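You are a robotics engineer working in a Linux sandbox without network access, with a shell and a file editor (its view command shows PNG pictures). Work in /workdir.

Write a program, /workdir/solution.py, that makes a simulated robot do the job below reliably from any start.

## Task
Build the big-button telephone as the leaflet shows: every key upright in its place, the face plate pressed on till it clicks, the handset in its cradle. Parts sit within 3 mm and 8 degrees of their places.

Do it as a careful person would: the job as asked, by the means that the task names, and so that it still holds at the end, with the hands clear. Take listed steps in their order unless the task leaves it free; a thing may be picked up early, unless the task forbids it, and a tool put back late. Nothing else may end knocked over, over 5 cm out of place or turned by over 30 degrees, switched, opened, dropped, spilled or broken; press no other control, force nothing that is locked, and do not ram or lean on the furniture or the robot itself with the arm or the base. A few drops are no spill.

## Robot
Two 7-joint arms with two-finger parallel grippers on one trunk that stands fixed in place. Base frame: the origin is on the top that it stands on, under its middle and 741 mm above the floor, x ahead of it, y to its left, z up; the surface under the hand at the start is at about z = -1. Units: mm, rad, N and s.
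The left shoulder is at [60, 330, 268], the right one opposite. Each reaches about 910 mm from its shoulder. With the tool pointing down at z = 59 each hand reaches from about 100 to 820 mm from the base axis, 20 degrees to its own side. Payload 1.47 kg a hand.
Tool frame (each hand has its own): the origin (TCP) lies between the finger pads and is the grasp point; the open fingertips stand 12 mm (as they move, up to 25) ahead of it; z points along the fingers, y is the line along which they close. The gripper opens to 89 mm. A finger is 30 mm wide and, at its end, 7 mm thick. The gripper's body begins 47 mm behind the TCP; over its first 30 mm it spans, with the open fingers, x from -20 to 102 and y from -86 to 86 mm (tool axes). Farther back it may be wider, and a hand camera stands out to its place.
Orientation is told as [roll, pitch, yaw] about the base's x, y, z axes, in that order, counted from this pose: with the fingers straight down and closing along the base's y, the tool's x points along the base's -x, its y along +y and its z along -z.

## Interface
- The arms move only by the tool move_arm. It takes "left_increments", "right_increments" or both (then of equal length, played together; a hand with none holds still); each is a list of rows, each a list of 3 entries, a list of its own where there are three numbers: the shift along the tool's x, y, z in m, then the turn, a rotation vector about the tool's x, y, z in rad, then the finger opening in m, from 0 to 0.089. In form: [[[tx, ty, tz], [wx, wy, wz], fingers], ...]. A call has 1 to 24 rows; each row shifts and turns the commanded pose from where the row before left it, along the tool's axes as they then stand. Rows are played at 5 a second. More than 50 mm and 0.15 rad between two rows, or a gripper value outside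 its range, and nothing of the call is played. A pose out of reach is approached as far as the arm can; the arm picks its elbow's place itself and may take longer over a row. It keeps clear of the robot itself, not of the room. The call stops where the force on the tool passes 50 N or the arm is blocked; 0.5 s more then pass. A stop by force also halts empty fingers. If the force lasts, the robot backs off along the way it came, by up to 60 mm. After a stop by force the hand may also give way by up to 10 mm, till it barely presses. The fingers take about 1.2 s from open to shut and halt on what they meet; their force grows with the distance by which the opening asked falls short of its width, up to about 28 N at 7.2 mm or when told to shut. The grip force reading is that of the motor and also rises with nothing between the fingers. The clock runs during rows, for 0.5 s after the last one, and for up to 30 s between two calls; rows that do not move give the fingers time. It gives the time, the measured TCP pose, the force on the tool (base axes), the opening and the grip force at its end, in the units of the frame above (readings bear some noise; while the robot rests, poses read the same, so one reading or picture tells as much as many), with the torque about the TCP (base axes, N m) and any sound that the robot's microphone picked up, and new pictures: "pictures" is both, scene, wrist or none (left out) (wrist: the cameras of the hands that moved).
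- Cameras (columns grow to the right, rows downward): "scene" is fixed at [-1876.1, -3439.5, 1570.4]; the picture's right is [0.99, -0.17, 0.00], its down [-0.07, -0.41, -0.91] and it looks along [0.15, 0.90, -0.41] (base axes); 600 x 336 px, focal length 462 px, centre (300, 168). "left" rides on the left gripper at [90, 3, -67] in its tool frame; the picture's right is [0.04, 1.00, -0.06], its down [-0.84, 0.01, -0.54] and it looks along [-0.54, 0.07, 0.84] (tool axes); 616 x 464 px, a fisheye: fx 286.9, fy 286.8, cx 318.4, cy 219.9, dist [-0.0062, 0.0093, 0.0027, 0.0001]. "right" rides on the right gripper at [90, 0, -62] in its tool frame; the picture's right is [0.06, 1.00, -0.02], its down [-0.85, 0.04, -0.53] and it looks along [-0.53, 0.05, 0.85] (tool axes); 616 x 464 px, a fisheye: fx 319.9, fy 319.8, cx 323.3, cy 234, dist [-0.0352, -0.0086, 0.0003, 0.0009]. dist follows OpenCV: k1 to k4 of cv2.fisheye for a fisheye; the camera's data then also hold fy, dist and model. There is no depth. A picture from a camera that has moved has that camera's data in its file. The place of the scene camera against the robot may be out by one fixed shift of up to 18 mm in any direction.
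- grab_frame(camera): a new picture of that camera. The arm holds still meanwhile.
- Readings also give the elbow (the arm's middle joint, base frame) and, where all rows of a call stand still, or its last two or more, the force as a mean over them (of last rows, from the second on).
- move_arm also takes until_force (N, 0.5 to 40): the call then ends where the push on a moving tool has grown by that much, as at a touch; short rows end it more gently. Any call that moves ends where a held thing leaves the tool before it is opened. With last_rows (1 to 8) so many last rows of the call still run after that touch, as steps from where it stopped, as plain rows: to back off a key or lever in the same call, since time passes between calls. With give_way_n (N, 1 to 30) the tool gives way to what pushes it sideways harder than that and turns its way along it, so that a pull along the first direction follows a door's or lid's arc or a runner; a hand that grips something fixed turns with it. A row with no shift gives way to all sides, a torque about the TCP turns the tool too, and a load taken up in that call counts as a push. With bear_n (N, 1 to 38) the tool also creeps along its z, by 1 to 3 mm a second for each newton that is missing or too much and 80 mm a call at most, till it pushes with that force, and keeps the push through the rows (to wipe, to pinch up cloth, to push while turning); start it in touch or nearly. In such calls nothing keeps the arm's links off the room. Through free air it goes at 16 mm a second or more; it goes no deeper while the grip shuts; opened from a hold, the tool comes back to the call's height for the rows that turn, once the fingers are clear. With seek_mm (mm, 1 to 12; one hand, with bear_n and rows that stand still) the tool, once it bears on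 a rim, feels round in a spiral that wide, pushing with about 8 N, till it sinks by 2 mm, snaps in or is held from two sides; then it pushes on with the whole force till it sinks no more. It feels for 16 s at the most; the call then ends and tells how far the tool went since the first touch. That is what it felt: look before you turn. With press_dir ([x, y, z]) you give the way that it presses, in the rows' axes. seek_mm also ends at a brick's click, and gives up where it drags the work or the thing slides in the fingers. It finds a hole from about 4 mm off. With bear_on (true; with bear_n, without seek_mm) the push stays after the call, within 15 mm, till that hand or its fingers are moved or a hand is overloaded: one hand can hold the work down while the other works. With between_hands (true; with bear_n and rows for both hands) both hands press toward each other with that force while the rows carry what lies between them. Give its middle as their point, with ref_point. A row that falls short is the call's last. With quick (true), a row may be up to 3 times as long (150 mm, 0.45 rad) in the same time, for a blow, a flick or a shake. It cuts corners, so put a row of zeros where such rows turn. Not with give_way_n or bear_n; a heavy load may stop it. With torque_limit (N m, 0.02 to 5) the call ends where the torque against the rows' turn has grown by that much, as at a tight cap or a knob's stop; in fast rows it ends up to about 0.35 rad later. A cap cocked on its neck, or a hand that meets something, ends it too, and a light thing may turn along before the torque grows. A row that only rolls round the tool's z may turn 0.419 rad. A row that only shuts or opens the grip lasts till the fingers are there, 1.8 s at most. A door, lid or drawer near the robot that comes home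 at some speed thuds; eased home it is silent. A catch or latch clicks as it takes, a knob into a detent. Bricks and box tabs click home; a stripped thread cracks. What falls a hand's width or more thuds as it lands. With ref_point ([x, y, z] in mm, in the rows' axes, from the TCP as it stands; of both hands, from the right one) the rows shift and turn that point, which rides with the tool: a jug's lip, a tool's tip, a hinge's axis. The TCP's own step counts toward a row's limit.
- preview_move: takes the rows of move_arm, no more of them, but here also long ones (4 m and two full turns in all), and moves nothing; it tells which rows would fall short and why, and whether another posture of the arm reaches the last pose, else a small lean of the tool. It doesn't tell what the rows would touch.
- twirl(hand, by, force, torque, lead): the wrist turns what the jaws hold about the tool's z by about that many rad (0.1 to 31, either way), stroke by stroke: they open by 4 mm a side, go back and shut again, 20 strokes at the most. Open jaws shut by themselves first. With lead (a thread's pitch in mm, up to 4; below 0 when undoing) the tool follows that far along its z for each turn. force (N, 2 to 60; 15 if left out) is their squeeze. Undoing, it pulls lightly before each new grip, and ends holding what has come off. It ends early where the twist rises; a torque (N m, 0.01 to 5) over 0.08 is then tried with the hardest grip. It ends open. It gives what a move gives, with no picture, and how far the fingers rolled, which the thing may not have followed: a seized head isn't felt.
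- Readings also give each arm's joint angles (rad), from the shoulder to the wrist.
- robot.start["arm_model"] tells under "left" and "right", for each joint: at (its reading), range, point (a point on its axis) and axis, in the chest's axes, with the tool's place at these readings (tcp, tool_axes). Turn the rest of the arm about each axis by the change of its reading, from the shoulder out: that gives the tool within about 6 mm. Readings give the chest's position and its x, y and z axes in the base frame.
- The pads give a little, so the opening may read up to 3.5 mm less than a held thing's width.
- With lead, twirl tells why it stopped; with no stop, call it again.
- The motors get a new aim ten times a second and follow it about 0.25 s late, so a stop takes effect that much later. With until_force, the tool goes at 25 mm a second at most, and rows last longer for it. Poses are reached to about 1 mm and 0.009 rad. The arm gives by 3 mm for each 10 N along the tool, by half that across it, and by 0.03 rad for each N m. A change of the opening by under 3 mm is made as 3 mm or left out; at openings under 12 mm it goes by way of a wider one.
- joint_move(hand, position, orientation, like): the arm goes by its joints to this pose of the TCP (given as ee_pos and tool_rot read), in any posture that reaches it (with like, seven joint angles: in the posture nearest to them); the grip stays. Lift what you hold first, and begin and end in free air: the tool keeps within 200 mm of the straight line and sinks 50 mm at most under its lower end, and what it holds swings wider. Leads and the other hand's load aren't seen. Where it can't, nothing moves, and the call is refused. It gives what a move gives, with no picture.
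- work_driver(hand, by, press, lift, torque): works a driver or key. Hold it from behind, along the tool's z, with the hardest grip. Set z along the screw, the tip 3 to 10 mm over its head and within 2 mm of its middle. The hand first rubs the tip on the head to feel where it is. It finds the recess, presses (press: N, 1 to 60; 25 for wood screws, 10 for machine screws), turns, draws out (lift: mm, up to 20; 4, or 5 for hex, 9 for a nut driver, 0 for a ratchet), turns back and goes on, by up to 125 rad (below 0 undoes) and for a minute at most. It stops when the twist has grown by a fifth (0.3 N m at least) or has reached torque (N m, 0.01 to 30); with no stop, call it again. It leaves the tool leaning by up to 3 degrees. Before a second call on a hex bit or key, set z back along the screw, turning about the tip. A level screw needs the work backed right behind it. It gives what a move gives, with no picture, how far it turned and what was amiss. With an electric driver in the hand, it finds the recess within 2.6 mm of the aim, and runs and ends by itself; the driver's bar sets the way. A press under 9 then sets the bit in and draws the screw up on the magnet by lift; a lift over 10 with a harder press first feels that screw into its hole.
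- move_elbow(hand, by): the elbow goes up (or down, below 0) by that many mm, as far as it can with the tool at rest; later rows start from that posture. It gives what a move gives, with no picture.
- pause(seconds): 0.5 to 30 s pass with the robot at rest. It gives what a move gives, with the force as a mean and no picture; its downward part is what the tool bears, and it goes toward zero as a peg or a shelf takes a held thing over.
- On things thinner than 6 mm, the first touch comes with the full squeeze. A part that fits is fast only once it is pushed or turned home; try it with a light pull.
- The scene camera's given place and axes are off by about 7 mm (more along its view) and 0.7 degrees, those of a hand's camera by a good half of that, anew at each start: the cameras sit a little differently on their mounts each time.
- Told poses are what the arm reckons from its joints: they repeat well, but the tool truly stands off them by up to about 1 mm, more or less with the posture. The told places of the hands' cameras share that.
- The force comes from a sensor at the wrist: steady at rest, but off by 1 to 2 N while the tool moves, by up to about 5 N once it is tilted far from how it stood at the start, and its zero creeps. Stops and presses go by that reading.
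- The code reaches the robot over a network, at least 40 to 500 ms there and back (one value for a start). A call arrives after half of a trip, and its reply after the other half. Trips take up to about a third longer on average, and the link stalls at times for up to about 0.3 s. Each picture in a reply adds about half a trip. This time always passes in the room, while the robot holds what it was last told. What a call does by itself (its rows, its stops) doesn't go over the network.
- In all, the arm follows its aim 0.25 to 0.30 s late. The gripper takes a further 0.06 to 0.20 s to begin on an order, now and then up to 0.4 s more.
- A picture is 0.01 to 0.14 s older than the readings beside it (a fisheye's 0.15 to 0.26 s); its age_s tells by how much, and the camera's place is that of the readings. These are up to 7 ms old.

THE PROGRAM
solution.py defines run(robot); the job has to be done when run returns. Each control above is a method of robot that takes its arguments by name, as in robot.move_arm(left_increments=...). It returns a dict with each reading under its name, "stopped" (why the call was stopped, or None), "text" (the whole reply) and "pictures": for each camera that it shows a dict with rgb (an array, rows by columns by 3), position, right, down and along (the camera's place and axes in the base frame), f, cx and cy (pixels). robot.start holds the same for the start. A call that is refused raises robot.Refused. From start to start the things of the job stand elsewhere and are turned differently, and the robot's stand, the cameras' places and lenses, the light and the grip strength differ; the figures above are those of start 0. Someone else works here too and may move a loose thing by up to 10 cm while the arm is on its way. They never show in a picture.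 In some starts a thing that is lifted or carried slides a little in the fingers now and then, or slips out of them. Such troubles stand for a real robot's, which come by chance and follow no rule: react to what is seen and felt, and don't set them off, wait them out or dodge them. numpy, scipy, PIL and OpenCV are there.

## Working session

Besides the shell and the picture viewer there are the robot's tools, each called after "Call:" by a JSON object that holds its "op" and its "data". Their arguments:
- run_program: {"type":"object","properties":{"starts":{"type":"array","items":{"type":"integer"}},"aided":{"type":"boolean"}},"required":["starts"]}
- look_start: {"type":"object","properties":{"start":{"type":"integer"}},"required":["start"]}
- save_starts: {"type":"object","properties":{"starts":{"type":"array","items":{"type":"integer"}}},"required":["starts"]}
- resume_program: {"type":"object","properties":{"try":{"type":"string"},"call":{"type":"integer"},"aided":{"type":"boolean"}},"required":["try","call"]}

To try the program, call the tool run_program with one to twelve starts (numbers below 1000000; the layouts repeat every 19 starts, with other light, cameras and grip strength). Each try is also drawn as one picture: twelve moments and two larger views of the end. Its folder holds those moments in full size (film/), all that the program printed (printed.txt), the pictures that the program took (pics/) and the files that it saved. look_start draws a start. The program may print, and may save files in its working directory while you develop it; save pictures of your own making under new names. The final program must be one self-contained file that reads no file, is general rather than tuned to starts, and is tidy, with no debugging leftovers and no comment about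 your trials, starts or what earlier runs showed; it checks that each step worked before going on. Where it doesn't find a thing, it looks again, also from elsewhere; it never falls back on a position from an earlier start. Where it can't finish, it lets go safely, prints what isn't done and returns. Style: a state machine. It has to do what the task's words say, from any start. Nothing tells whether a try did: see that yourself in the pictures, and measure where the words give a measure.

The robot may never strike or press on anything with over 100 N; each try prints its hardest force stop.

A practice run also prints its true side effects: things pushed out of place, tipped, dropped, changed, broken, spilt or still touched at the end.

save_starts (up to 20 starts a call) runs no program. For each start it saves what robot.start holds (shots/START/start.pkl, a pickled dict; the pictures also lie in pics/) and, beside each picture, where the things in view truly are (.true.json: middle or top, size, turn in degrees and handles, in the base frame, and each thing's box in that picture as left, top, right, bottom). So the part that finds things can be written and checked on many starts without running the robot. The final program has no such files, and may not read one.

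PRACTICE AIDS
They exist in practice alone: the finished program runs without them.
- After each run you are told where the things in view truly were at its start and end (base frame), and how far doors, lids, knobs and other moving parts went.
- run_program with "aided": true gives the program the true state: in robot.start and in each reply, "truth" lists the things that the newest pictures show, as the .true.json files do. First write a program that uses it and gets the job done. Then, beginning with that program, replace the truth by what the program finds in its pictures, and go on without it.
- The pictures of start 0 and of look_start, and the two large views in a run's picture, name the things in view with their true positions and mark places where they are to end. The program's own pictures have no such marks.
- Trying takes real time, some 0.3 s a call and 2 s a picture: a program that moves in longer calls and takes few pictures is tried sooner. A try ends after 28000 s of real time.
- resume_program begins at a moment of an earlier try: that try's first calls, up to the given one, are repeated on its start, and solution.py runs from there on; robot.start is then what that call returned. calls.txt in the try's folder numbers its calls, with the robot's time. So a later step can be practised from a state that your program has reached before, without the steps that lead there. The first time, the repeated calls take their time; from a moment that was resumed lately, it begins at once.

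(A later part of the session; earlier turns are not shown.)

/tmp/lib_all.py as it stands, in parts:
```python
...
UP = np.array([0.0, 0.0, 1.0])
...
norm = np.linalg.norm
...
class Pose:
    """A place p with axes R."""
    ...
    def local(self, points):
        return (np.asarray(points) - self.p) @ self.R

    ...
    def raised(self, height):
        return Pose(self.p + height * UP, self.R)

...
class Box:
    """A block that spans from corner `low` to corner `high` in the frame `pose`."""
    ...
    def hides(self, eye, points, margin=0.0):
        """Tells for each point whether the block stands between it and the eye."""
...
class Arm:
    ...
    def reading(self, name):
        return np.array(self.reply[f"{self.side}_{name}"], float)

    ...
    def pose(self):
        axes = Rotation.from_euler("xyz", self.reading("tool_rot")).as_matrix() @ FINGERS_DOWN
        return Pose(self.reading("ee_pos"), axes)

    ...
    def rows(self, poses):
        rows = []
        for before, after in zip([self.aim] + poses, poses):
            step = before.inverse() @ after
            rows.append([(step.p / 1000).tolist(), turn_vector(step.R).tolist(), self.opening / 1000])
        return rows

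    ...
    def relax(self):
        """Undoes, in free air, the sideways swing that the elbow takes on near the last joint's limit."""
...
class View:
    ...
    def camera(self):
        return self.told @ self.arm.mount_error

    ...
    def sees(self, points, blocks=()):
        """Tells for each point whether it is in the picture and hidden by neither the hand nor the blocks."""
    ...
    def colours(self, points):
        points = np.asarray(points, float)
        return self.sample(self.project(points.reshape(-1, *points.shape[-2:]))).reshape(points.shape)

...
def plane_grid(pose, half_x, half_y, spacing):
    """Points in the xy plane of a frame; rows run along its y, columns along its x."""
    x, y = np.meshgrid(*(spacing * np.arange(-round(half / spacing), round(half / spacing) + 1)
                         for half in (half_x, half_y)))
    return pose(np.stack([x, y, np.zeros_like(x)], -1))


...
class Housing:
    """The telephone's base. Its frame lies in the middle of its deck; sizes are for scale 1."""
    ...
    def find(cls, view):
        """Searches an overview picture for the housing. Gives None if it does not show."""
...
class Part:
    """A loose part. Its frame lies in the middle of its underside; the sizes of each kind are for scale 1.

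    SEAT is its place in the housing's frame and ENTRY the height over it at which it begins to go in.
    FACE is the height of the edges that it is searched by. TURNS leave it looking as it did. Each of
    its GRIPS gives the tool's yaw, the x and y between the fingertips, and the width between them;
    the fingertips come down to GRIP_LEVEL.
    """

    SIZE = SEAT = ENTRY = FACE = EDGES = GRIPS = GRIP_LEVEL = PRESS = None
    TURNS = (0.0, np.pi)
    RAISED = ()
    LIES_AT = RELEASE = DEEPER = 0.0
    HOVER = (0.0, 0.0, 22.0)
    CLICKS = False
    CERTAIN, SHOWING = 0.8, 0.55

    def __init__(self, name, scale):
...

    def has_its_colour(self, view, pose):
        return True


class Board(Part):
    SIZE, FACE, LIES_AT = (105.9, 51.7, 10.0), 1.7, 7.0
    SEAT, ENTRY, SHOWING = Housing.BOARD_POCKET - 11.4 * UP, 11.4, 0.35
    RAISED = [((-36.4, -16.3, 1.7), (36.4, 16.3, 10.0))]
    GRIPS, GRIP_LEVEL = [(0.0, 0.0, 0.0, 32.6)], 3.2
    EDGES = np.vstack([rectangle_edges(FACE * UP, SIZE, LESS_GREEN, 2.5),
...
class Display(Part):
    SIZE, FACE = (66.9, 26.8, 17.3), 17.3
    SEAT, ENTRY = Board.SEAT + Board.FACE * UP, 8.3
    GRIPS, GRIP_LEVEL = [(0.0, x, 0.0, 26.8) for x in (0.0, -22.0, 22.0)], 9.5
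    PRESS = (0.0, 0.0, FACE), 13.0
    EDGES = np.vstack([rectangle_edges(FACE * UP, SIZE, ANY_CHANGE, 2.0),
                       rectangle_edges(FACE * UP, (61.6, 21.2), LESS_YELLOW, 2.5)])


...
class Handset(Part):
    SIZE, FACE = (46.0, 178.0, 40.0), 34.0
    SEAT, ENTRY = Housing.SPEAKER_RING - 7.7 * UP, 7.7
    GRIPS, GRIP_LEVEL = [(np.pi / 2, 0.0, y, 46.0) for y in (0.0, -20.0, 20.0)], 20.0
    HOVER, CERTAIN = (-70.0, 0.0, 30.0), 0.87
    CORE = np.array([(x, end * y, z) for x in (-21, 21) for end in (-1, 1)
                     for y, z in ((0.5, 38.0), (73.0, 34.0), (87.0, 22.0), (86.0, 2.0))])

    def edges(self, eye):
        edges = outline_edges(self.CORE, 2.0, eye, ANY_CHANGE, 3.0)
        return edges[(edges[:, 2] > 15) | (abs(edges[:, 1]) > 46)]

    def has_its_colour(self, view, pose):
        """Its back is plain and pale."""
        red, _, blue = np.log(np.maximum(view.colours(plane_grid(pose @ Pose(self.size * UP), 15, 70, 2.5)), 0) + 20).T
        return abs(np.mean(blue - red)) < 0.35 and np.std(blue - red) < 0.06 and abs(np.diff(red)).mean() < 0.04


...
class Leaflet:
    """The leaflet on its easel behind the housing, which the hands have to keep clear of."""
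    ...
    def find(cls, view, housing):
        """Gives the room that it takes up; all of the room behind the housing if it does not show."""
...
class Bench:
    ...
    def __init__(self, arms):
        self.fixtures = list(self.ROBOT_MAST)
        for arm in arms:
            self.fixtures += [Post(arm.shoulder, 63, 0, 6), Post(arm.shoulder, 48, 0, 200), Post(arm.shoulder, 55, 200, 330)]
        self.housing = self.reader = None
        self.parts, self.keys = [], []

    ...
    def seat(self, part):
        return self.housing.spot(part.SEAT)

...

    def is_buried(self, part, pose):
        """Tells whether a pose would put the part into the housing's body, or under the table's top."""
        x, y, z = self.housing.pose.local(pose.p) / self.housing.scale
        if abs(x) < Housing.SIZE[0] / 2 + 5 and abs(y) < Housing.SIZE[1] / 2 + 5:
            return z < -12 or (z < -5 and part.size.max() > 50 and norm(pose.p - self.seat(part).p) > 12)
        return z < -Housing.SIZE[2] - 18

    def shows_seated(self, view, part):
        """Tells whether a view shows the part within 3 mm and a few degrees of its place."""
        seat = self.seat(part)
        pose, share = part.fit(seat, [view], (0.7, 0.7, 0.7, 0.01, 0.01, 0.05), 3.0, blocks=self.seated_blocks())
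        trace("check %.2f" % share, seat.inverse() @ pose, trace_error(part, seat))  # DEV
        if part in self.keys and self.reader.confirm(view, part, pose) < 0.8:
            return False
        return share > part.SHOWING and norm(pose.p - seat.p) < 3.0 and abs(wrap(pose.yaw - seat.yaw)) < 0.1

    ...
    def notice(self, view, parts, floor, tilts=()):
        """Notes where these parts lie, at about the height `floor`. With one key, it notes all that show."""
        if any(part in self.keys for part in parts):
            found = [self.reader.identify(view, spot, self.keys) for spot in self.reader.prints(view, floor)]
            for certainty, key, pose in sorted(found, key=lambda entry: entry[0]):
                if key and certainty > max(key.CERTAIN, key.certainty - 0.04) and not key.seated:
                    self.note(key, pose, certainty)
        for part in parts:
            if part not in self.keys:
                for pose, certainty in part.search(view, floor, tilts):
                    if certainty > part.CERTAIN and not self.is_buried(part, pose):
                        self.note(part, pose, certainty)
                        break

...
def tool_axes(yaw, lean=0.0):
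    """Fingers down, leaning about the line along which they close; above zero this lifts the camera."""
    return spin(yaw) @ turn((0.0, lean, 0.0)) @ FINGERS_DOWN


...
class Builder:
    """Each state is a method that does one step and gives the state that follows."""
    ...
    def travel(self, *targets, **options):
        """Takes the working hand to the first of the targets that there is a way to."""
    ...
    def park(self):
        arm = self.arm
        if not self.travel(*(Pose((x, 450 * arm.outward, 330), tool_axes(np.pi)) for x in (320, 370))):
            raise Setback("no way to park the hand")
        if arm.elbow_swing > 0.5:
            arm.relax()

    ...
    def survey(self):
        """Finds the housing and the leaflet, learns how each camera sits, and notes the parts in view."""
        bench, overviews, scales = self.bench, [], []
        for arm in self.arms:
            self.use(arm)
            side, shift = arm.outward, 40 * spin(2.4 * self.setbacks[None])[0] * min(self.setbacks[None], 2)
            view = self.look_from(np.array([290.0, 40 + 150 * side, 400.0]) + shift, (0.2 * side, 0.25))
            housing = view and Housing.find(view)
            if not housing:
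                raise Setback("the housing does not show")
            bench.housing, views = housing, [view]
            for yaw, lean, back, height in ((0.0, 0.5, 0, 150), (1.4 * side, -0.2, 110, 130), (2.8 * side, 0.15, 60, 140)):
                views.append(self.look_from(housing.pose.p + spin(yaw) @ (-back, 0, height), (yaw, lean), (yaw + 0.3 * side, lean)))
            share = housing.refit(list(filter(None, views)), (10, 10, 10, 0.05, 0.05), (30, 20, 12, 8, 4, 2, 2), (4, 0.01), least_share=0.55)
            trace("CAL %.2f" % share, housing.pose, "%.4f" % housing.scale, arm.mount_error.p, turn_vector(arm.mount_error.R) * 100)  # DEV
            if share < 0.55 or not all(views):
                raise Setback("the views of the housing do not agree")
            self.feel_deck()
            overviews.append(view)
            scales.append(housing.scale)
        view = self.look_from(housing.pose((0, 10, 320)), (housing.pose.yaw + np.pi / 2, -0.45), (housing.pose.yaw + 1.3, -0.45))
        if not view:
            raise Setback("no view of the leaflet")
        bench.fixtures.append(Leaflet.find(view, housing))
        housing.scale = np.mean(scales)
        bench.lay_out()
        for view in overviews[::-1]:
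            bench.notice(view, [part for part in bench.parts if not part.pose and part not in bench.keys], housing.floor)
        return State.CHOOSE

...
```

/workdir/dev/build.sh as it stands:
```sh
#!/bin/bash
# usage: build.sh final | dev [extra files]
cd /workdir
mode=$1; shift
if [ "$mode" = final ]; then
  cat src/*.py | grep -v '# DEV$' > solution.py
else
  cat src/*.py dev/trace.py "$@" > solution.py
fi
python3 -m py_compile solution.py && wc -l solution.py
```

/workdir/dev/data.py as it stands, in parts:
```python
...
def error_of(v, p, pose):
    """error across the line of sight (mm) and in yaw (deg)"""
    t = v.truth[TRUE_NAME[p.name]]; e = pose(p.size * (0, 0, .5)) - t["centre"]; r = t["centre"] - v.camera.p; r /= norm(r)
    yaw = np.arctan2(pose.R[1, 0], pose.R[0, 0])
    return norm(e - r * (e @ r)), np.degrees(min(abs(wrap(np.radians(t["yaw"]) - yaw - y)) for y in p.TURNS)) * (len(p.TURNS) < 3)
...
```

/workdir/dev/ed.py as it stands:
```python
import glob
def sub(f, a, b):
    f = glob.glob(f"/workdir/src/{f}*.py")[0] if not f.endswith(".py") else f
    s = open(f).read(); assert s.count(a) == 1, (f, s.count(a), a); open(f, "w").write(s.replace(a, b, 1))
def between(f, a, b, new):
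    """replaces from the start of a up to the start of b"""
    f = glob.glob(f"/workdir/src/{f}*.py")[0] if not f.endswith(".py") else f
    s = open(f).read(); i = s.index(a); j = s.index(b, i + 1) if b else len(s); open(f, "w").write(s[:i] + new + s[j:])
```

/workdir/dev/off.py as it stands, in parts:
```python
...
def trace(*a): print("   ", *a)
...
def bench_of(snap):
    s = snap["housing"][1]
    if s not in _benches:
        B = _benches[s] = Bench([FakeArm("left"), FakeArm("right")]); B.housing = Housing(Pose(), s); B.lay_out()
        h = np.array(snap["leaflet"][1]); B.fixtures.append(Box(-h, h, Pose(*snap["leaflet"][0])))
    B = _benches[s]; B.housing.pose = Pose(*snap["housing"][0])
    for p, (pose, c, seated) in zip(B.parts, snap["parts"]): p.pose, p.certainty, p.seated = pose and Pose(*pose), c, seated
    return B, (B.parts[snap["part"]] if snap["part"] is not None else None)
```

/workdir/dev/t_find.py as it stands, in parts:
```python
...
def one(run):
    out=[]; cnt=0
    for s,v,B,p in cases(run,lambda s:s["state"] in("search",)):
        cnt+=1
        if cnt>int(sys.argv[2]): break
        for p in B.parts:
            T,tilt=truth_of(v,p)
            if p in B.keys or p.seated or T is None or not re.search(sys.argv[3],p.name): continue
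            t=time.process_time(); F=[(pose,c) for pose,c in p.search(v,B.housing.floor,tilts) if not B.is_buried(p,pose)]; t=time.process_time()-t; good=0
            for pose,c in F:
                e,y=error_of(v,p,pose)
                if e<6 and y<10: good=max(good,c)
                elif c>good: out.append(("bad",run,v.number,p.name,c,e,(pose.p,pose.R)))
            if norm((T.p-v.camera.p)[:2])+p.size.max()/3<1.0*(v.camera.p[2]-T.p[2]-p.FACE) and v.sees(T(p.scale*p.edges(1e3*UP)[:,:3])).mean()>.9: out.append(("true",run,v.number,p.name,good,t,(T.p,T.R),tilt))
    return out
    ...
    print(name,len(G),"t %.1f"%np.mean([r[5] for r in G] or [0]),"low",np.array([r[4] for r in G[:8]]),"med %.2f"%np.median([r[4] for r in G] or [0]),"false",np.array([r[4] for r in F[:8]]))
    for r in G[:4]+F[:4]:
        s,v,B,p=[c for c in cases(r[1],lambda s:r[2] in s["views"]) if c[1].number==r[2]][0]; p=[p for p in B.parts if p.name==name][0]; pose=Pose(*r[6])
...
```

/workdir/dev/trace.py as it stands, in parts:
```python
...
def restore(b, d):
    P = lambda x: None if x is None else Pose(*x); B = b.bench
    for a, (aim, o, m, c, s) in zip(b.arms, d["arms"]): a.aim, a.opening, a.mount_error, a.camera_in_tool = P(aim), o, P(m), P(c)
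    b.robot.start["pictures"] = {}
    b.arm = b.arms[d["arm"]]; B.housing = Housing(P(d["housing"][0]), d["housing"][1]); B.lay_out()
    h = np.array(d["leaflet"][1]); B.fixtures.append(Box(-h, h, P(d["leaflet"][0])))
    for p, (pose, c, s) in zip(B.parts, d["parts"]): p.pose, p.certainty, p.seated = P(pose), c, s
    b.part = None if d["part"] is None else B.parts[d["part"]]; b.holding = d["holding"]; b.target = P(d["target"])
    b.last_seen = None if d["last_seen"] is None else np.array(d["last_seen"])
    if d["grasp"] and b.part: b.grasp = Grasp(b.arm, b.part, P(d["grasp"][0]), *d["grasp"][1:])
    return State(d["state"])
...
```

View /workdir/view/m.png

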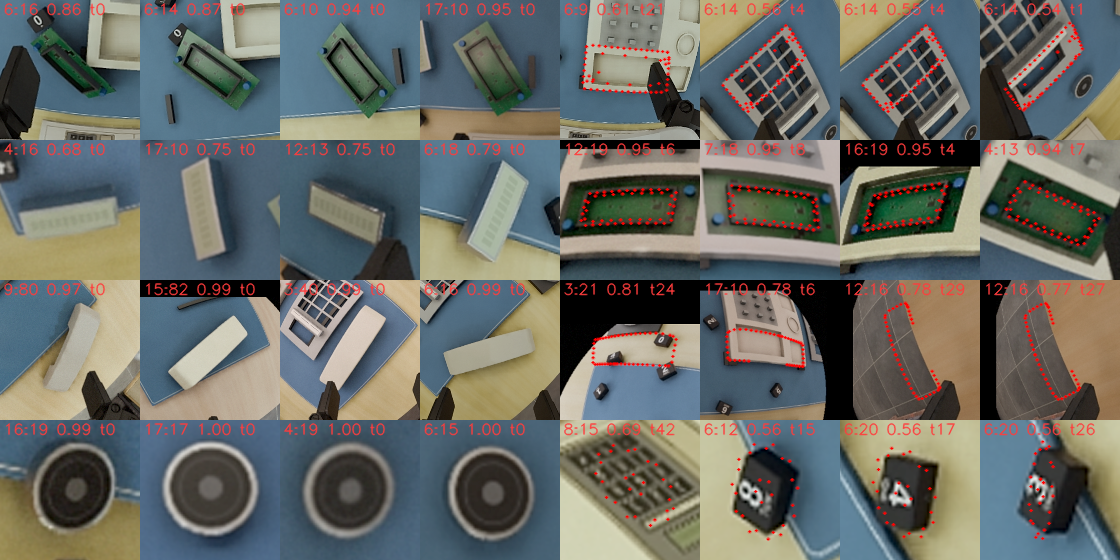

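```bash
cd /workdir && PYTHONPATH=dev python3 - <<'E'
from ed import *
between("45","""
    def has_its_colour(self, view, pose):
        \"\"\"Its back""","\n\nLEGENDS","")
sub("45","""    def has_its_colour(self, view, pose):
        return True
""",'''    def has_its_colour(self, view, pose):
        if not self.TINTS:
            return True
        top = plane_grid(pose @ Pose(self.size * UP), *0.36 * self.size[:2], 2.5)
        red, green, blue = np.log(np.maximum(view.colours(top)[view.sees(top)], 0) + 10).T
        self.last = np.median(green - red), np.median(green - blue), np.std(red - blue), np.std(green)  # DEV
        return len(red) > 0 and all(low < np.median(tint) < high and np.std(tint) < 0.09
                                    for tint, (low, high) in zip((green - red, green - blue), self.TINTS))
''')
sub("45","GRIP_LEVEL = PRESS = None","GRIP_LEVEL = PRESS = TINTS = None")
sub("45","""    PRESS = (0.0, 0.0, FACE), 13.0
""","""    PRESS = (0.0, 0.0, FACE), 13.0
    CERTAIN, TINTS = 0.68, ((-0.2, 0.17), (0.05, 0.5))
""")
sub("45","""    HOVER, CERTAIN = (-70.0, 0.0, 30.0), 0.87
""","""    HOVER = (-70.0, 0.0, 30.0)
    CERTAIN, TINTS = 0.87, ((-0.22, 0.12), (-0.15, 0.35))
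""")
sub("50","""        self.housing = self.reader = None
""","""        self.housing = self.leaflet = self.reader = None
""")
between("50","    def is_buried","    def shows_seated",'''    def is_buried(self, view, part, pose):
        """Tells whether a pose would put the part behind the leaflet, into the housing's body or under the table."""
        x, y, z = self.housing.pose.local(pose.p) / self.housing.scale
        if abs(x) < Housing.SIZE[0] / 2 - 5 and abs(y) < Housing.SIZE[1] / 2 - 5:
            return z < -14 or (z < -6 and part.size.max() > 50 and norm(pose.p - self.seat(part).p) > 12)
        return z < -Housing.SIZE[2] - 20 or self.leaflet.hides(view.camera.p, pose.p)

''')
sub("50","self.is_buried(part, pose)","self.is_buried(view, part, pose)")
sub("50","""key.certainty - 0.04) and not key.seated:
""","""key.certainty - 0.03) and not (key.seated or self.is_buried(view, key, pose)):
""")
sub("70","        bench.fixtures.append(Leaflet.find(view, housing))\n","        bench.leaflet = Leaflet.find(view, housing)\n        bench.fixtures.append(bench.leaflet)\n")
sub("dev/off.py","""B.fixtures.append(Box(-h, h, Pose(*snap["leaflet"][0])))""","""B.leaflet = Box(-h, h, Pose(*snap["leaflet"][0])); B.fixtures.append(B.leaflet)""")
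sub("dev/trace.py","""B.fixtures.append(Box(-h, h, P(d["leaflet"][0])))""","""B.leaflet = Box(-h, h, P(d["leaflet"][0])); B.fixtures.append(B.leaflet)""")
sub("dev/t_find.py","B.is_buried(p,pose)","B.is_buried(v,p,pose)")
sub("dev/t_find.py","""                e,y=error_of(v,p,pose)
""","""                e,y=error_of(v,p,pose)
                if p.TINTS and c>.6: p.has_its_colour(v,pose); out.append(("tint",e<6,0,p.name,p.last))
""")
sub("dev/t_find.py","""    for r in G[:4]""","""    for ok in (True,False):
        a=np.array([r[4] for r in R if r[:2]==("tint",ok) and r[3]==name])
        if len(a): print("  tint",ok,len(a),*np.percentile(a,[0,50,100],axis=0))
    for r in G[:4]""")
E
export OMP_NUM_THREADS=1 OPENBLAS_NUM_THREADS=1; time python3 dev/t_find.py '012*,013*,014*' 14 "disp|hand" t
```

```text
display 40 t 1.7 low [0.68 0.75 0.75 0.75 0.79 0.8  0.81 0.82] med 0.90 false [0.88 0.88 0.78 0.77 0.75 0.73 0.69 0.68]
  tint True 70 [-0.09  0.05  0.01  0.02] [-0.02  0.15  0.02  0.04] [0.1  0.28 0.03 0.13]
  tint False 44 [-0.19  0.11  0.01  0.03] [-0.1   0.42  0.08  0.11] [0.16 0.5  0.13 0.48]
handset 13 t 0.7 low [0.96 0.96 0.97 0.99 0.99 0.99 0.99 0.99] med 0.99 false [0.92 0.9  0.88 0.87 0.87 0.86 0.85 0.82]
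  tint True 84 [-0.14  0.02  0.01  0.01] [-0.03  0.1   0.01  0.02] [-0.01  0.16  0.02  0.05]
  tint False 80 [-0.22  0.02  0.01  0.02] [-0.09  0.12  0.05  0.17] [0.08 0.31 0.12 0.72]
real	5m50.448s
user	11m12.032s
sys	0m0.898s
```

View /workdir/view/m.png

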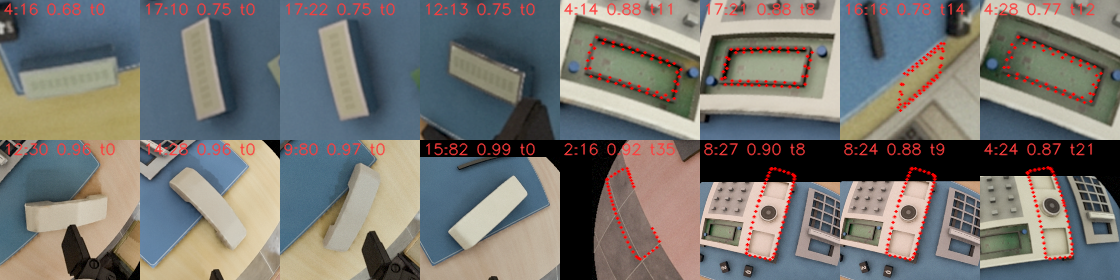

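```bash
cd /workdir && cat > /tmp/x.py <<'E'

def MAIN(robot):
    b = Builder(robot); L, R = b.arms
    out = lambda *a: print(*a, file=sys.__stdout__)
    for mover, parked in ((L, R), (R, L)):
        s = parked.outward
        b.arm = mover; b.park(); mover.relax(); b.arm = parked; b.park(); parked.relax()
        b.arm = mover; b.travel(Pose((280, 60 * s, 150), tool_axes(-s * np.pi / 2)))
        for pos, like in (((320, 450, 330), (-0.4, -0.7, 0)), ((320, 450, 330), (0.9, -1.1, -0.7)), ((480, 440, 330), (-0.3, 0, 0)), ((480, 440, 330), (0.7, 0, -1.0)), ((480, 440, 330), (1.5, 0, -1.8)), ((480, 440, 330), (2.4, 0, -2.7)), ((480, 440, 330), (-1.5, 0, 1.2)), ((200, 640, 330), (-1.15, -.5, 0))):
            try: parked.reply = robot.joint_move(hand=parked.side, position=[pos[0], pos[1] * s, pos[2]], orientation=[0, 0, 3.14], like=[*like, 2.0, 0, 1.4, -.3]); parked.aim = parked.pose
            except robot.Refused as e: out("refused", pos, like, str(e)[:80]); continue
            row = []
            for x, y in ((114, 191), (179, 285), (150, 250), (199, 335), (80, 175), (0, 200)):
                t = ""
                for k in range(-3, 4):
                    T = Pose((x, y * s, 32), tool_axes(-s * np.pi / 2 + k * .8)); A = Pose(mover.aim.p, T.R)
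                    r = robot.preview_move(**{mover.side + "_increments": mover.rows([A, T.raised(50), T])})["text"]
                    t += "." if "fall short" not in r else "O" if "other arm" in r else "B" if "body" in r else "x"
                row.append(t)
            out(parked.side[0], parked.reading("joint angles")[:4].round(1), *row)
E
dev/build.sh dev /tmp/x.py
```

```text
1742 solution.py
```

Call:
{"op": "run_program", "data": {"starts": [17], "aided": true}}

```text
start 17: the program ran to its end; ended at 223 s after 704 calls; force stops 0; side effects: none; picture: runs/015_start17/film.png
truly, at the start (base frame, mm): telephone circuit board middle [479.0, -125.0, 13.0], turned -147.0 degrees; display module middle [449.0, -229.0, 12.0], turned -164.0 degrees; speaker capsule middle [436.0, 417.0, 8.0], turned -116.0 degrees; one keycap middle [554.0, -252.0, 6.0], turned -134.0 degrees; two keycap middle [356.0, -27.0, 10.0], turned -141.0 degrees; three keycap middle [211.0, -312.0, 10.0], turned 129.0 degrees; four keycap middle [373.0, -311.0, 10.0], turned 64.0 degrees; five keycap middle [478.0, 117.0, 10.0], turned -43.0 degrees; six keycap middle [514.0, 0.0, 10.0], turned -113.0 degrees; seven keycap middle [114.0, -191.0, 2.0], turned -161.0 degrees; eight keycap middle [274.0, -255.0, 10.0], turned -101.0 degrees; nine keycap middle [78.0, 32.0, 2.0], turned 78.0 degrees; star keycap middle [324.0, -75.0, 10.0], turned -151.0 degrees; zero keycap middle [289.0, -335.0, 10.0], turned -54.0 degrees; hash keycap middle [154.0, -124.0, 2.0], turned -79.0 degrees; cordless handset middle [328.0, 484.0, 21.0], turned -180.0 degrees
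truly, at the end (base frame, mm): telephone circuit board middle [479.0, -125.0, 13.0], turned -147.0 degrees; display module middle [449.0, -229.0, 12.0], turned -164.0 degrees; speaker capsule middle [436.0, 417.0, 8.0], turned -116.0 degrees; one keycap middle [554.0, -252.0, 6.0], turned -134.0 degrees; two keycap middle [356.0, -27.0, 10.0], turned -141.0 degrees; three keycap middle [211.0, -312.0, 10.0], turned 129.0 degrees; four keycap middle [373.0, -311.0, 10.0], turned 64.0 degrees; five keycap middle [478.0, 117.0, 10.0], turned -43.0 degrees; six keycap middle [514.0, 0.0, 10.0], turned -113.0 degrees; seven keycap middle [114.0, -191.0, 2.0], turned -161.0 degrees; eight keycap middle [274.0, -255.0, 10.0], turned -101.0 degrees; nine keycap middle [78.0, 32.0, 2.0], turned 78.0 degrees; star keycap middle [324.0, -75.0, 10.0], turned -151.0 degrees; zero keycap middle [289.0, -335.0, 10.0], turned -54.0 degrees; hash keycap middle [154.0, -124.0, 2.0], turned -79.0 degrees; cordless handset middle [328.0, 484.0, 21.0], turned -180.0 degrees
r [-0.1 -0.7 -0.2  2.3] OOOOOOO BBOBB.. BOOOOOO .B.B... OOOOOOO OOOOOOO
r [ 0.5 -0.9 -0.6  2.3] .BBB... BBOBB.. BBOBBBB .O.B... ...BO.. OOOOOOO
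r [-0.3 -0.2  0.   1.9] OOOOOOO BBOOB.. OOOOOOO .B.B... OOOOOOO OOOOOOO
r [ 0.6 -0.2 -0.8  1.9] .BBB... BBOBB.. BBOBBBB .O.B... ...B... OOOOOOO
r [ 1.4  0.6 -2.   1.9] OOOOOOO BBOBB.. OOOOOOO .O.B... OOOOOOO OOOOOOO
r [ 2.2  0.2 -2.6  1.9] .BBB... BBBBB.. BBOBBBB .B.B... ...B... .BBOBB.
r [-1.2 -0.2  0.8  1.9] OOOOOOO OOOOOOO OOOOOOO OOOOOOO ...B... .BBOBB.
r [-0.6 -0.5 -0.4  2.2] OOOOOOO OOOOOOO OOOOOOO .B.B... OOOOOOO OOOOOOO
l [-0.1 -0.7 -0.2  2.3] OOOOOOO ..BBOBB OOOOOOB ...B.B. OOOOOOO OOOOOOO
l [ 0.5 -0.9 -0.6  2.3] ...BBB. ..BBOBB BBBBOBB ...B.O. ..OB... OOOOOOO
l [-0.3 -0.2  0.   1.9] OOOOOOO ..BOOBB OOOOOOO ...B.B. OOOOOOO OOOOOOO
l [ 0.8 -0.3 -0.9  1.9] ...BBB. ..BBOBB BBBBOBB ...B.O. ...B... OOOOOBO
l [ 1.3 -0.6 -1.2  1.9] ...BBB. ..BBOBB BBBBOBB ...B.O. ...O... .BOOBB.
l [ 2.2  0.2 -2.6  1.9] ...BBB. ..BBBBB BBBBOBB ...B.B. ...B... .BBOBB.
l [-1.2 -0.2  0.8  1.9] OOOOOOO OOOOOOO OOOOOOO OOOOOOO ...B... .BBOBB.
l [-0.6 -0.5 -0.4  2.2] OOOOOOO OOOOOOO OOOOOOO ...B.B. OOOOOOO OOOOOOO
```

```bash
cd /workdir && ls && wc -l src/* && cat src/10_geometry* src/20_arm*
```

```text
__pycache__
dev
pics
runs
shots
solution.py
src
start0
view
  142 src/10_geometry.py
  184 src/20_arm.py
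  210 src/30_vision.py
   69 src/40_housing.py
  330 src/45_parts.py
  119 src/50_bench.py
  195 src/60_pilot.py
  403 src/70_machine.py
 1652 total
"""Builds the big-button telephone with two arms and their hand cameras.

Lengths are in mm, angles in rad and forces in N. Every part has a frame whose x
points to the right of the finished telephone, y to its far end and z up.
"""
import collections
import contextlib
import enum
import functools
import itertools
import re

import cv2
import numpy as np
from scipy.spatial.transform import Rotation


# --------------------------------------------------------------------------- geometry

UP = np.array([0.0, 0.0, 1.0])
FINGERS_DOWN = np.diag([-1.0, 1.0, -1.0])
norm = np.linalg.norm


def turn(vector):
    return Rotation.from_rotvec(vector).as_matrix()


def turn_vector(matrix):
    return Rotation.from_matrix(matrix).as_rotvec()


def spin(angle):
    c, s = np.cos(angle), np.sin(angle)
    return np.array([[c, -s, 0.0], [s, c, 0.0], [0.0, 0.0, 1.0]])


def wrap(angle):
    return (angle + np.pi) % (2 * np.pi) - np.pi


def lean_and_yaw(matrix):
    """Splits a rotation into a spin about the vertical and the lean that follows it."""
    axis = np.array([-matrix[1, 2], matrix[0, 2], 0.0])
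    lean = axis / max(norm(axis), 1e-9) * np.arctan2(norm(axis), matrix[2, 2])
    level = turn(-lean) @ matrix
    return lean, np.arctan2(level[1, 0], level[0, 0])


class Pose:
    """A place p with axes R."""

    def __init__(self, p=(0.0, 0.0, 0.0), R=np.eye(3)):
        self.p, self.R = np.array(p, float), np.array(R, float)

    def __matmul__(self, other):
        return Pose(self.p + self.R @ other.p, self.R @ other.R)

    def __call__(self, points):
        return np.asarray(points) @ self.R.T + self.p

    def __repr__(self):
        x, y, z = self.p
        return f"({x:.1f}, {y:.1f}, {z:.1f}) yaw {np.degrees(self.yaw):.1f} tilt {np.degrees(self.tilt):.1f}"

    def local(self, points):
        return (np.asarray(points) - self.p) @ self.R

    def inverse(self):
        return Pose(-self.p @ self.R, self.R.T)

    def moved(self, shift, rotation=(0.0, 0.0, 0.0)):
        """Shifted, and turned about its own origin, along the outer axes."""
        return Pose(self.p + shift, turn(rotation) @ self.R)

    def raised(self, height):
        return Pose(self.p + height * UP, self.R)

    def at_height(self, z):
        return self.raised(z - self.p[2])

    @property
    def yaw(self):
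        return lean_and_yaw(self.R)[1]

    @property
    def tilt(self):
        return np.arccos(np.clip(self.R[2, 2], -1, 1))


class Box:
    """A block that spans from corner `low` to corner `high` in the frame `pose`."""

    def __init__(self, low, high, pose=Pose()):
        low, high = np.array(low, float), np.array(high, float)
        self.pose, self.half = pose @ Pose((low + high) / 2), abs(high - low) / 2

    def placed(self, pose):
        return Box(-self.half, self.half, pose @ self.pose)

    def distance(self, points):
        """Distance to the surface, below zero inside."""
        excess = abs(self.pose.local(points)) - self.half
        return norm(np.maximum(excess, 0), axis=-1) + np.minimum(excess.max(-1), 0)

    @property
    def corners(self):
        return self.pose(self.half * list(itertools.product((-1, 1), repeat=3)))

    def surface(self, spacing):
        axes = [np.linspace(-h, h, int(np.ceil(2 * h / spacing)) + 1) for h in self.half]
        grid = np.stack(np.meshgrid(*axes), -1).reshape(-1, 3)
        return self.pose(grid[(abs(grid) > self.half - 1e-6).any(1)])

    def hides(self, eye, points, margin=0.0):
        """Tells for each point whether the block stands between it and the eye."""
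        origin = self.pose.local(eye)
        ray = self.pose.local(points) - origin + 1e-9
        a, b = (-self.half - margin - origin) / ray, (self.half + margin - origin) / ray
        enters, leaves = np.minimum(a, b).max(-1), np.maximum(a, b).min(-1)
        return (enters < leaves) & (enters < 1) & (leaves > 0)


class Post:
    """An upright cylinder."""

    def __init__(self, centre, radius, bottom, top):
        self.centre, self.radius, self.bottom, self.top = np.array(centre[:2], float), radius, bottom, top

    def distance(self, points):
        aside = norm(points[..., :2] - self.centre, axis=-1) - self.radius
        beyond = np.maximum(self.bottom - points[..., 2], points[..., 2] - self.top)
        return np.hypot(np.maximum(aside, 0), np.maximum(beyond, 0)) + np.minimum(np.maximum(aside, beyond), 0)


def clearance(points, obstacles):
    return min((obstacle.distance(points).min() for obstacle in obstacles), default=np.inf)


class Setback(Exception):
    """A step did not work out; the state machine decides how to go on."""


# --------------------------------------------------------------------------- arms

WIDE_OPEN = 89.0
ROWS_A_CALL = 24
TWIST_LIMIT, EASY_TWIST = np.radians(186), np.radians(172)
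WRIST_REACH = (150.0, 640.0)


def tip_length(opening):
    """How far the fingertips stand ahead of the TCP; they swing on 55 mm links."""
    return np.sqrt(55.0 ** 2 - (opening / 2 - 9.0) ** 2) - 30.3


def finger_blocks(opening):
    tip, inner = tip_length(opening), opening / 2
    return [block for side in (1, -1) for block in (
        Box((-15, side * inner, tip - 46), (15, side * (inner + 7), tip)),
        Box((-8, side * inner, tip - 46), (8, side * (inner + 16), tip - 16)))]


def hand_blocks(opening):
    """The finger links, the gripper's body, the wrist and the camera."""
    tip, inner = tip_length(opening), opening / 2
    links = [block for side in (1, -1) for block in (
        Box((-16, side * inner, -50), (18, side * (inner + 26), tip - 32)),
        Box((-16, side * 10, -70), (18, side * (inner / 2 + 64), tip - 52)))]
    return links + [Box((-21, -60, -77), (28, 60, -47)), Box((-32, -60, -150), (32, 60, -77)),
                    Box((-42, -42, -290), (42, 42, -120)), Box((70, -18, -95), (106, 18, -47))]


class Arm:
    """One arm: keeps track of its commanded pose and turns poses into rows."""

    def __init__(self, robot, side):
        self.robot, self.side = robot, side
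        self.outward = 1 if side == "left" else -1
        self.shoulder = np.add(robot.start["chest position"], robot.start["arm_model"][side]["point"][1])
        self.reply = robot.start
        self.aim = self.pose
        self.opening = min(self.width + 0.2, WIDE_OPEN)
        self.mount_error = Pose()
        self.clicked = False
        self.camera_in_tool = self.pose.inverse() @ View(self).camera

    def reading(self, name):
        return np.array(self.reply[f"{self.side}_{name}"], float)

    @property
    def pose(self):
        axes = Rotation.from_euler("xyz", self.reading("tool_rot")).as_matrix() @ FINGERS_DOWN
        return Pose(self.reading("ee_pos"), axes)

    @property
    def width(self):
        return float(self.reading("gripper_width"))

    @property
    def force(self):
        return self.reading("contact_force")

    def wrist(self, pose):
        return pose((0.0, 0.0, -247.0))

    def heading(self, pose):
        x, y, _ = self.wrist(pose) - self.shoulder
        return np.arctan2(y, x)

    def reach_margin(self, pose):
        """How far the wrist joint is from the nearest and the farthest that it can go."""
        span = pose.R.T @ (self.wrist(pose) - self.shoulder)
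        distance = np.hypot(norm(span[:2]) - 76.0, span[2])
        return min(distance - WRIST_REACH[0], WRIST_REACH[1] - distance)

    def twist(self, pose):
        """The last joint's turn for this pose, 0 with the camera on the side away from the shoulder."""
        return wrap(lean_and_yaw(pose.R @ FINGERS_DOWN)[1] - self.heading(pose) + np.pi)

    def twist_now(self):
        joint = self.outward * self.reading("joint angles")[6]
        return joint + wrap(self.twist(self.aim) - joint)

    def twist_after(self, twist, pose):
        """The twist at `pose`, reached the short way round if the last joint allows it."""
        nearest = twist + wrap(self.twist(pose) - twist)
        return nearest if abs(nearest) <= TWIST_LIMIT else self.twist(pose)

    def rows(self, poses):
        rows = []
        for before, after in zip([self.aim] + poses, poses):
            step = before.inverse() @ after
            rows.append([(step.p / 1000).tolist(), turn_vector(step.R).tolist(), self.opening / 1000])
        return rows

    def can_follow(self, poses):
        """Asks the robot whether the arm would get through these poses."""
        picked = np.unique(np.linspace(0, len(poses) - 1, ROWS_A_CALL).round().astype(int))
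        try:
            reply = self.robot.preview_move(**{f"{self.side}_increments": self.rows([poses[i] for i in picked])})
        except self.robot.Refused:
            return False
        trace("preview", reply["text"]) if "fall short" in reply["text"] else None  # DEV
        return "fall short" not in reply["text"]

    def play(self, poses, opening=None, settle=0, picture=False, **options):
        """Goes through the poses, one a row, then rests for `settle` rows. Tells why it stopped, if it did."""
        if opening is not None:
            self.opening = float(np.clip(opening, 0, WIDE_OPEN))
        poses = list(poses) or [self.aim]
        poses += [poses[-1]] * max(settle, 3 * picture)
        while poses:
            now, poses = poses[:ROWS_A_CALL], poses[ROWS_A_CALL:]
            if picture and not poses:
                options["pictures"] = "wrist"
            self.reply = self.robot.move_arm(**{f"{self.side}_increments": self.rows(now)}, **options)
            trace_move(self, now, options)  # DEV
            self.clicked |= bool(re.search("heard:.*(snap|click)", self.reply["text"]))
            if self.reply["stopped"] or "bear_n" in options or "give_way_n" in options:
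                self.aim = self.pose
                return self.reply["stopped"]
            self.aim = now[-1]
        return None

    def trust_readings(self):
        """In free air the commanded pose lies within the arm's resolution of the measured one."""
        pose = self.pose
        shift = np.clip(0.8 * (self.aim.p - pose.p), -0.7, 0.7)
        rotation = np.clip(0.9 * turn_vector(self.aim.R @ pose.R.T), -0.007, 0.007)
        self.aim = pose.moved(shift, rotation)

    def correction(self, target):
        """The aim that takes up what the tool is off a target by more than the arm's resolution, or None."""
        shift, rotation = (target.p - self.pose.p) * (1, 1, 0), turn_vector(target.R @ self.pose.R.T)
        shift, rotation = shift * (abs(shift) > 0.6), rotation * (abs(rotation) > 0.0055)
        return self.aim.moved(shift, rotation) if shift.any() or rotation.any() else None

    def line(self, *targets, step=30.0):
        """Poses along straight lines from the commanded pose through the targets."""
        poses = []
        for start, end in zip((self.aim,) + targets, targets):
            shift, rotation = end.p - start.p, turn_vector(end.R @ start.R.T)
            count = int(np.ceil(max(norm(shift) / step, norm(rotation) / 0.145) - 1e-4))
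            poses += [start.moved(shift * k / count, rotation * k / count) for k in range(1, count + 1)]
        return poses or [self.aim]

    def go(self, *targets, step=30.0, **options):
        return self.play(self.line(*targets, step=step), **options)

    def grip(self, opening):
        self.play([], opening=opening)

    def bear(self, force):
        """Pushes straight down with this force, giving way sideways."""
        self.play([], settle=4, bear_n=force, give_way_n=1.0, press_dir=(-UP @ self.aim.R).tolist())

    def ease(self):
        """Takes a push off step by step; let go at once, the bent arm would spring sideways."""
        for force in (26.0, 18.0, 11.0, 5.0, 1.0):
            if self.force[2] > 1.2 * force + 1.5:
                self.bear(force)

    def seek(self):
        self.play([], settle=2, bear_n=6.0, seek_mm=3.0, press_dir=(-UP @ self.aim.R).tolist())

    @property
    def elbow_swing(self):
        return abs(self.reading("joint angles")[2])

    def relax(self):
        """Undoes, in free air, the sideways swing that the elbow takes on near the last joint's limit."""
        easy = [-self.outward * self.heading(self.aim), -0.7, 0.0, 2.3, 0.0, 1.5, self.outward * self.twist(self.aim)]
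        with contextlib.suppress(self.robot.Refused):
            self.reply = self.robot.joint_move(hand=self.side, position=self.reading("ee_pos").tolist(),
                                               orientation=self.reading("tool_rot").tolist(), like=list(map(float, easy)))
            trace_move(self, [self.aim], {"relax": 1})  # DEV
            self.aim = self.pose

    def look(self):
        """The newest picture of this hand's camera, taken now unless the last move brought one."""
        if self.side not in self.reply["pictures"]:
            self.reply = {**self.reply, "pictures": self.robot.grab_frame(camera=self.side)["pictures"]}
        return trace_view(View(self))  # DEV
        return View(self)
```

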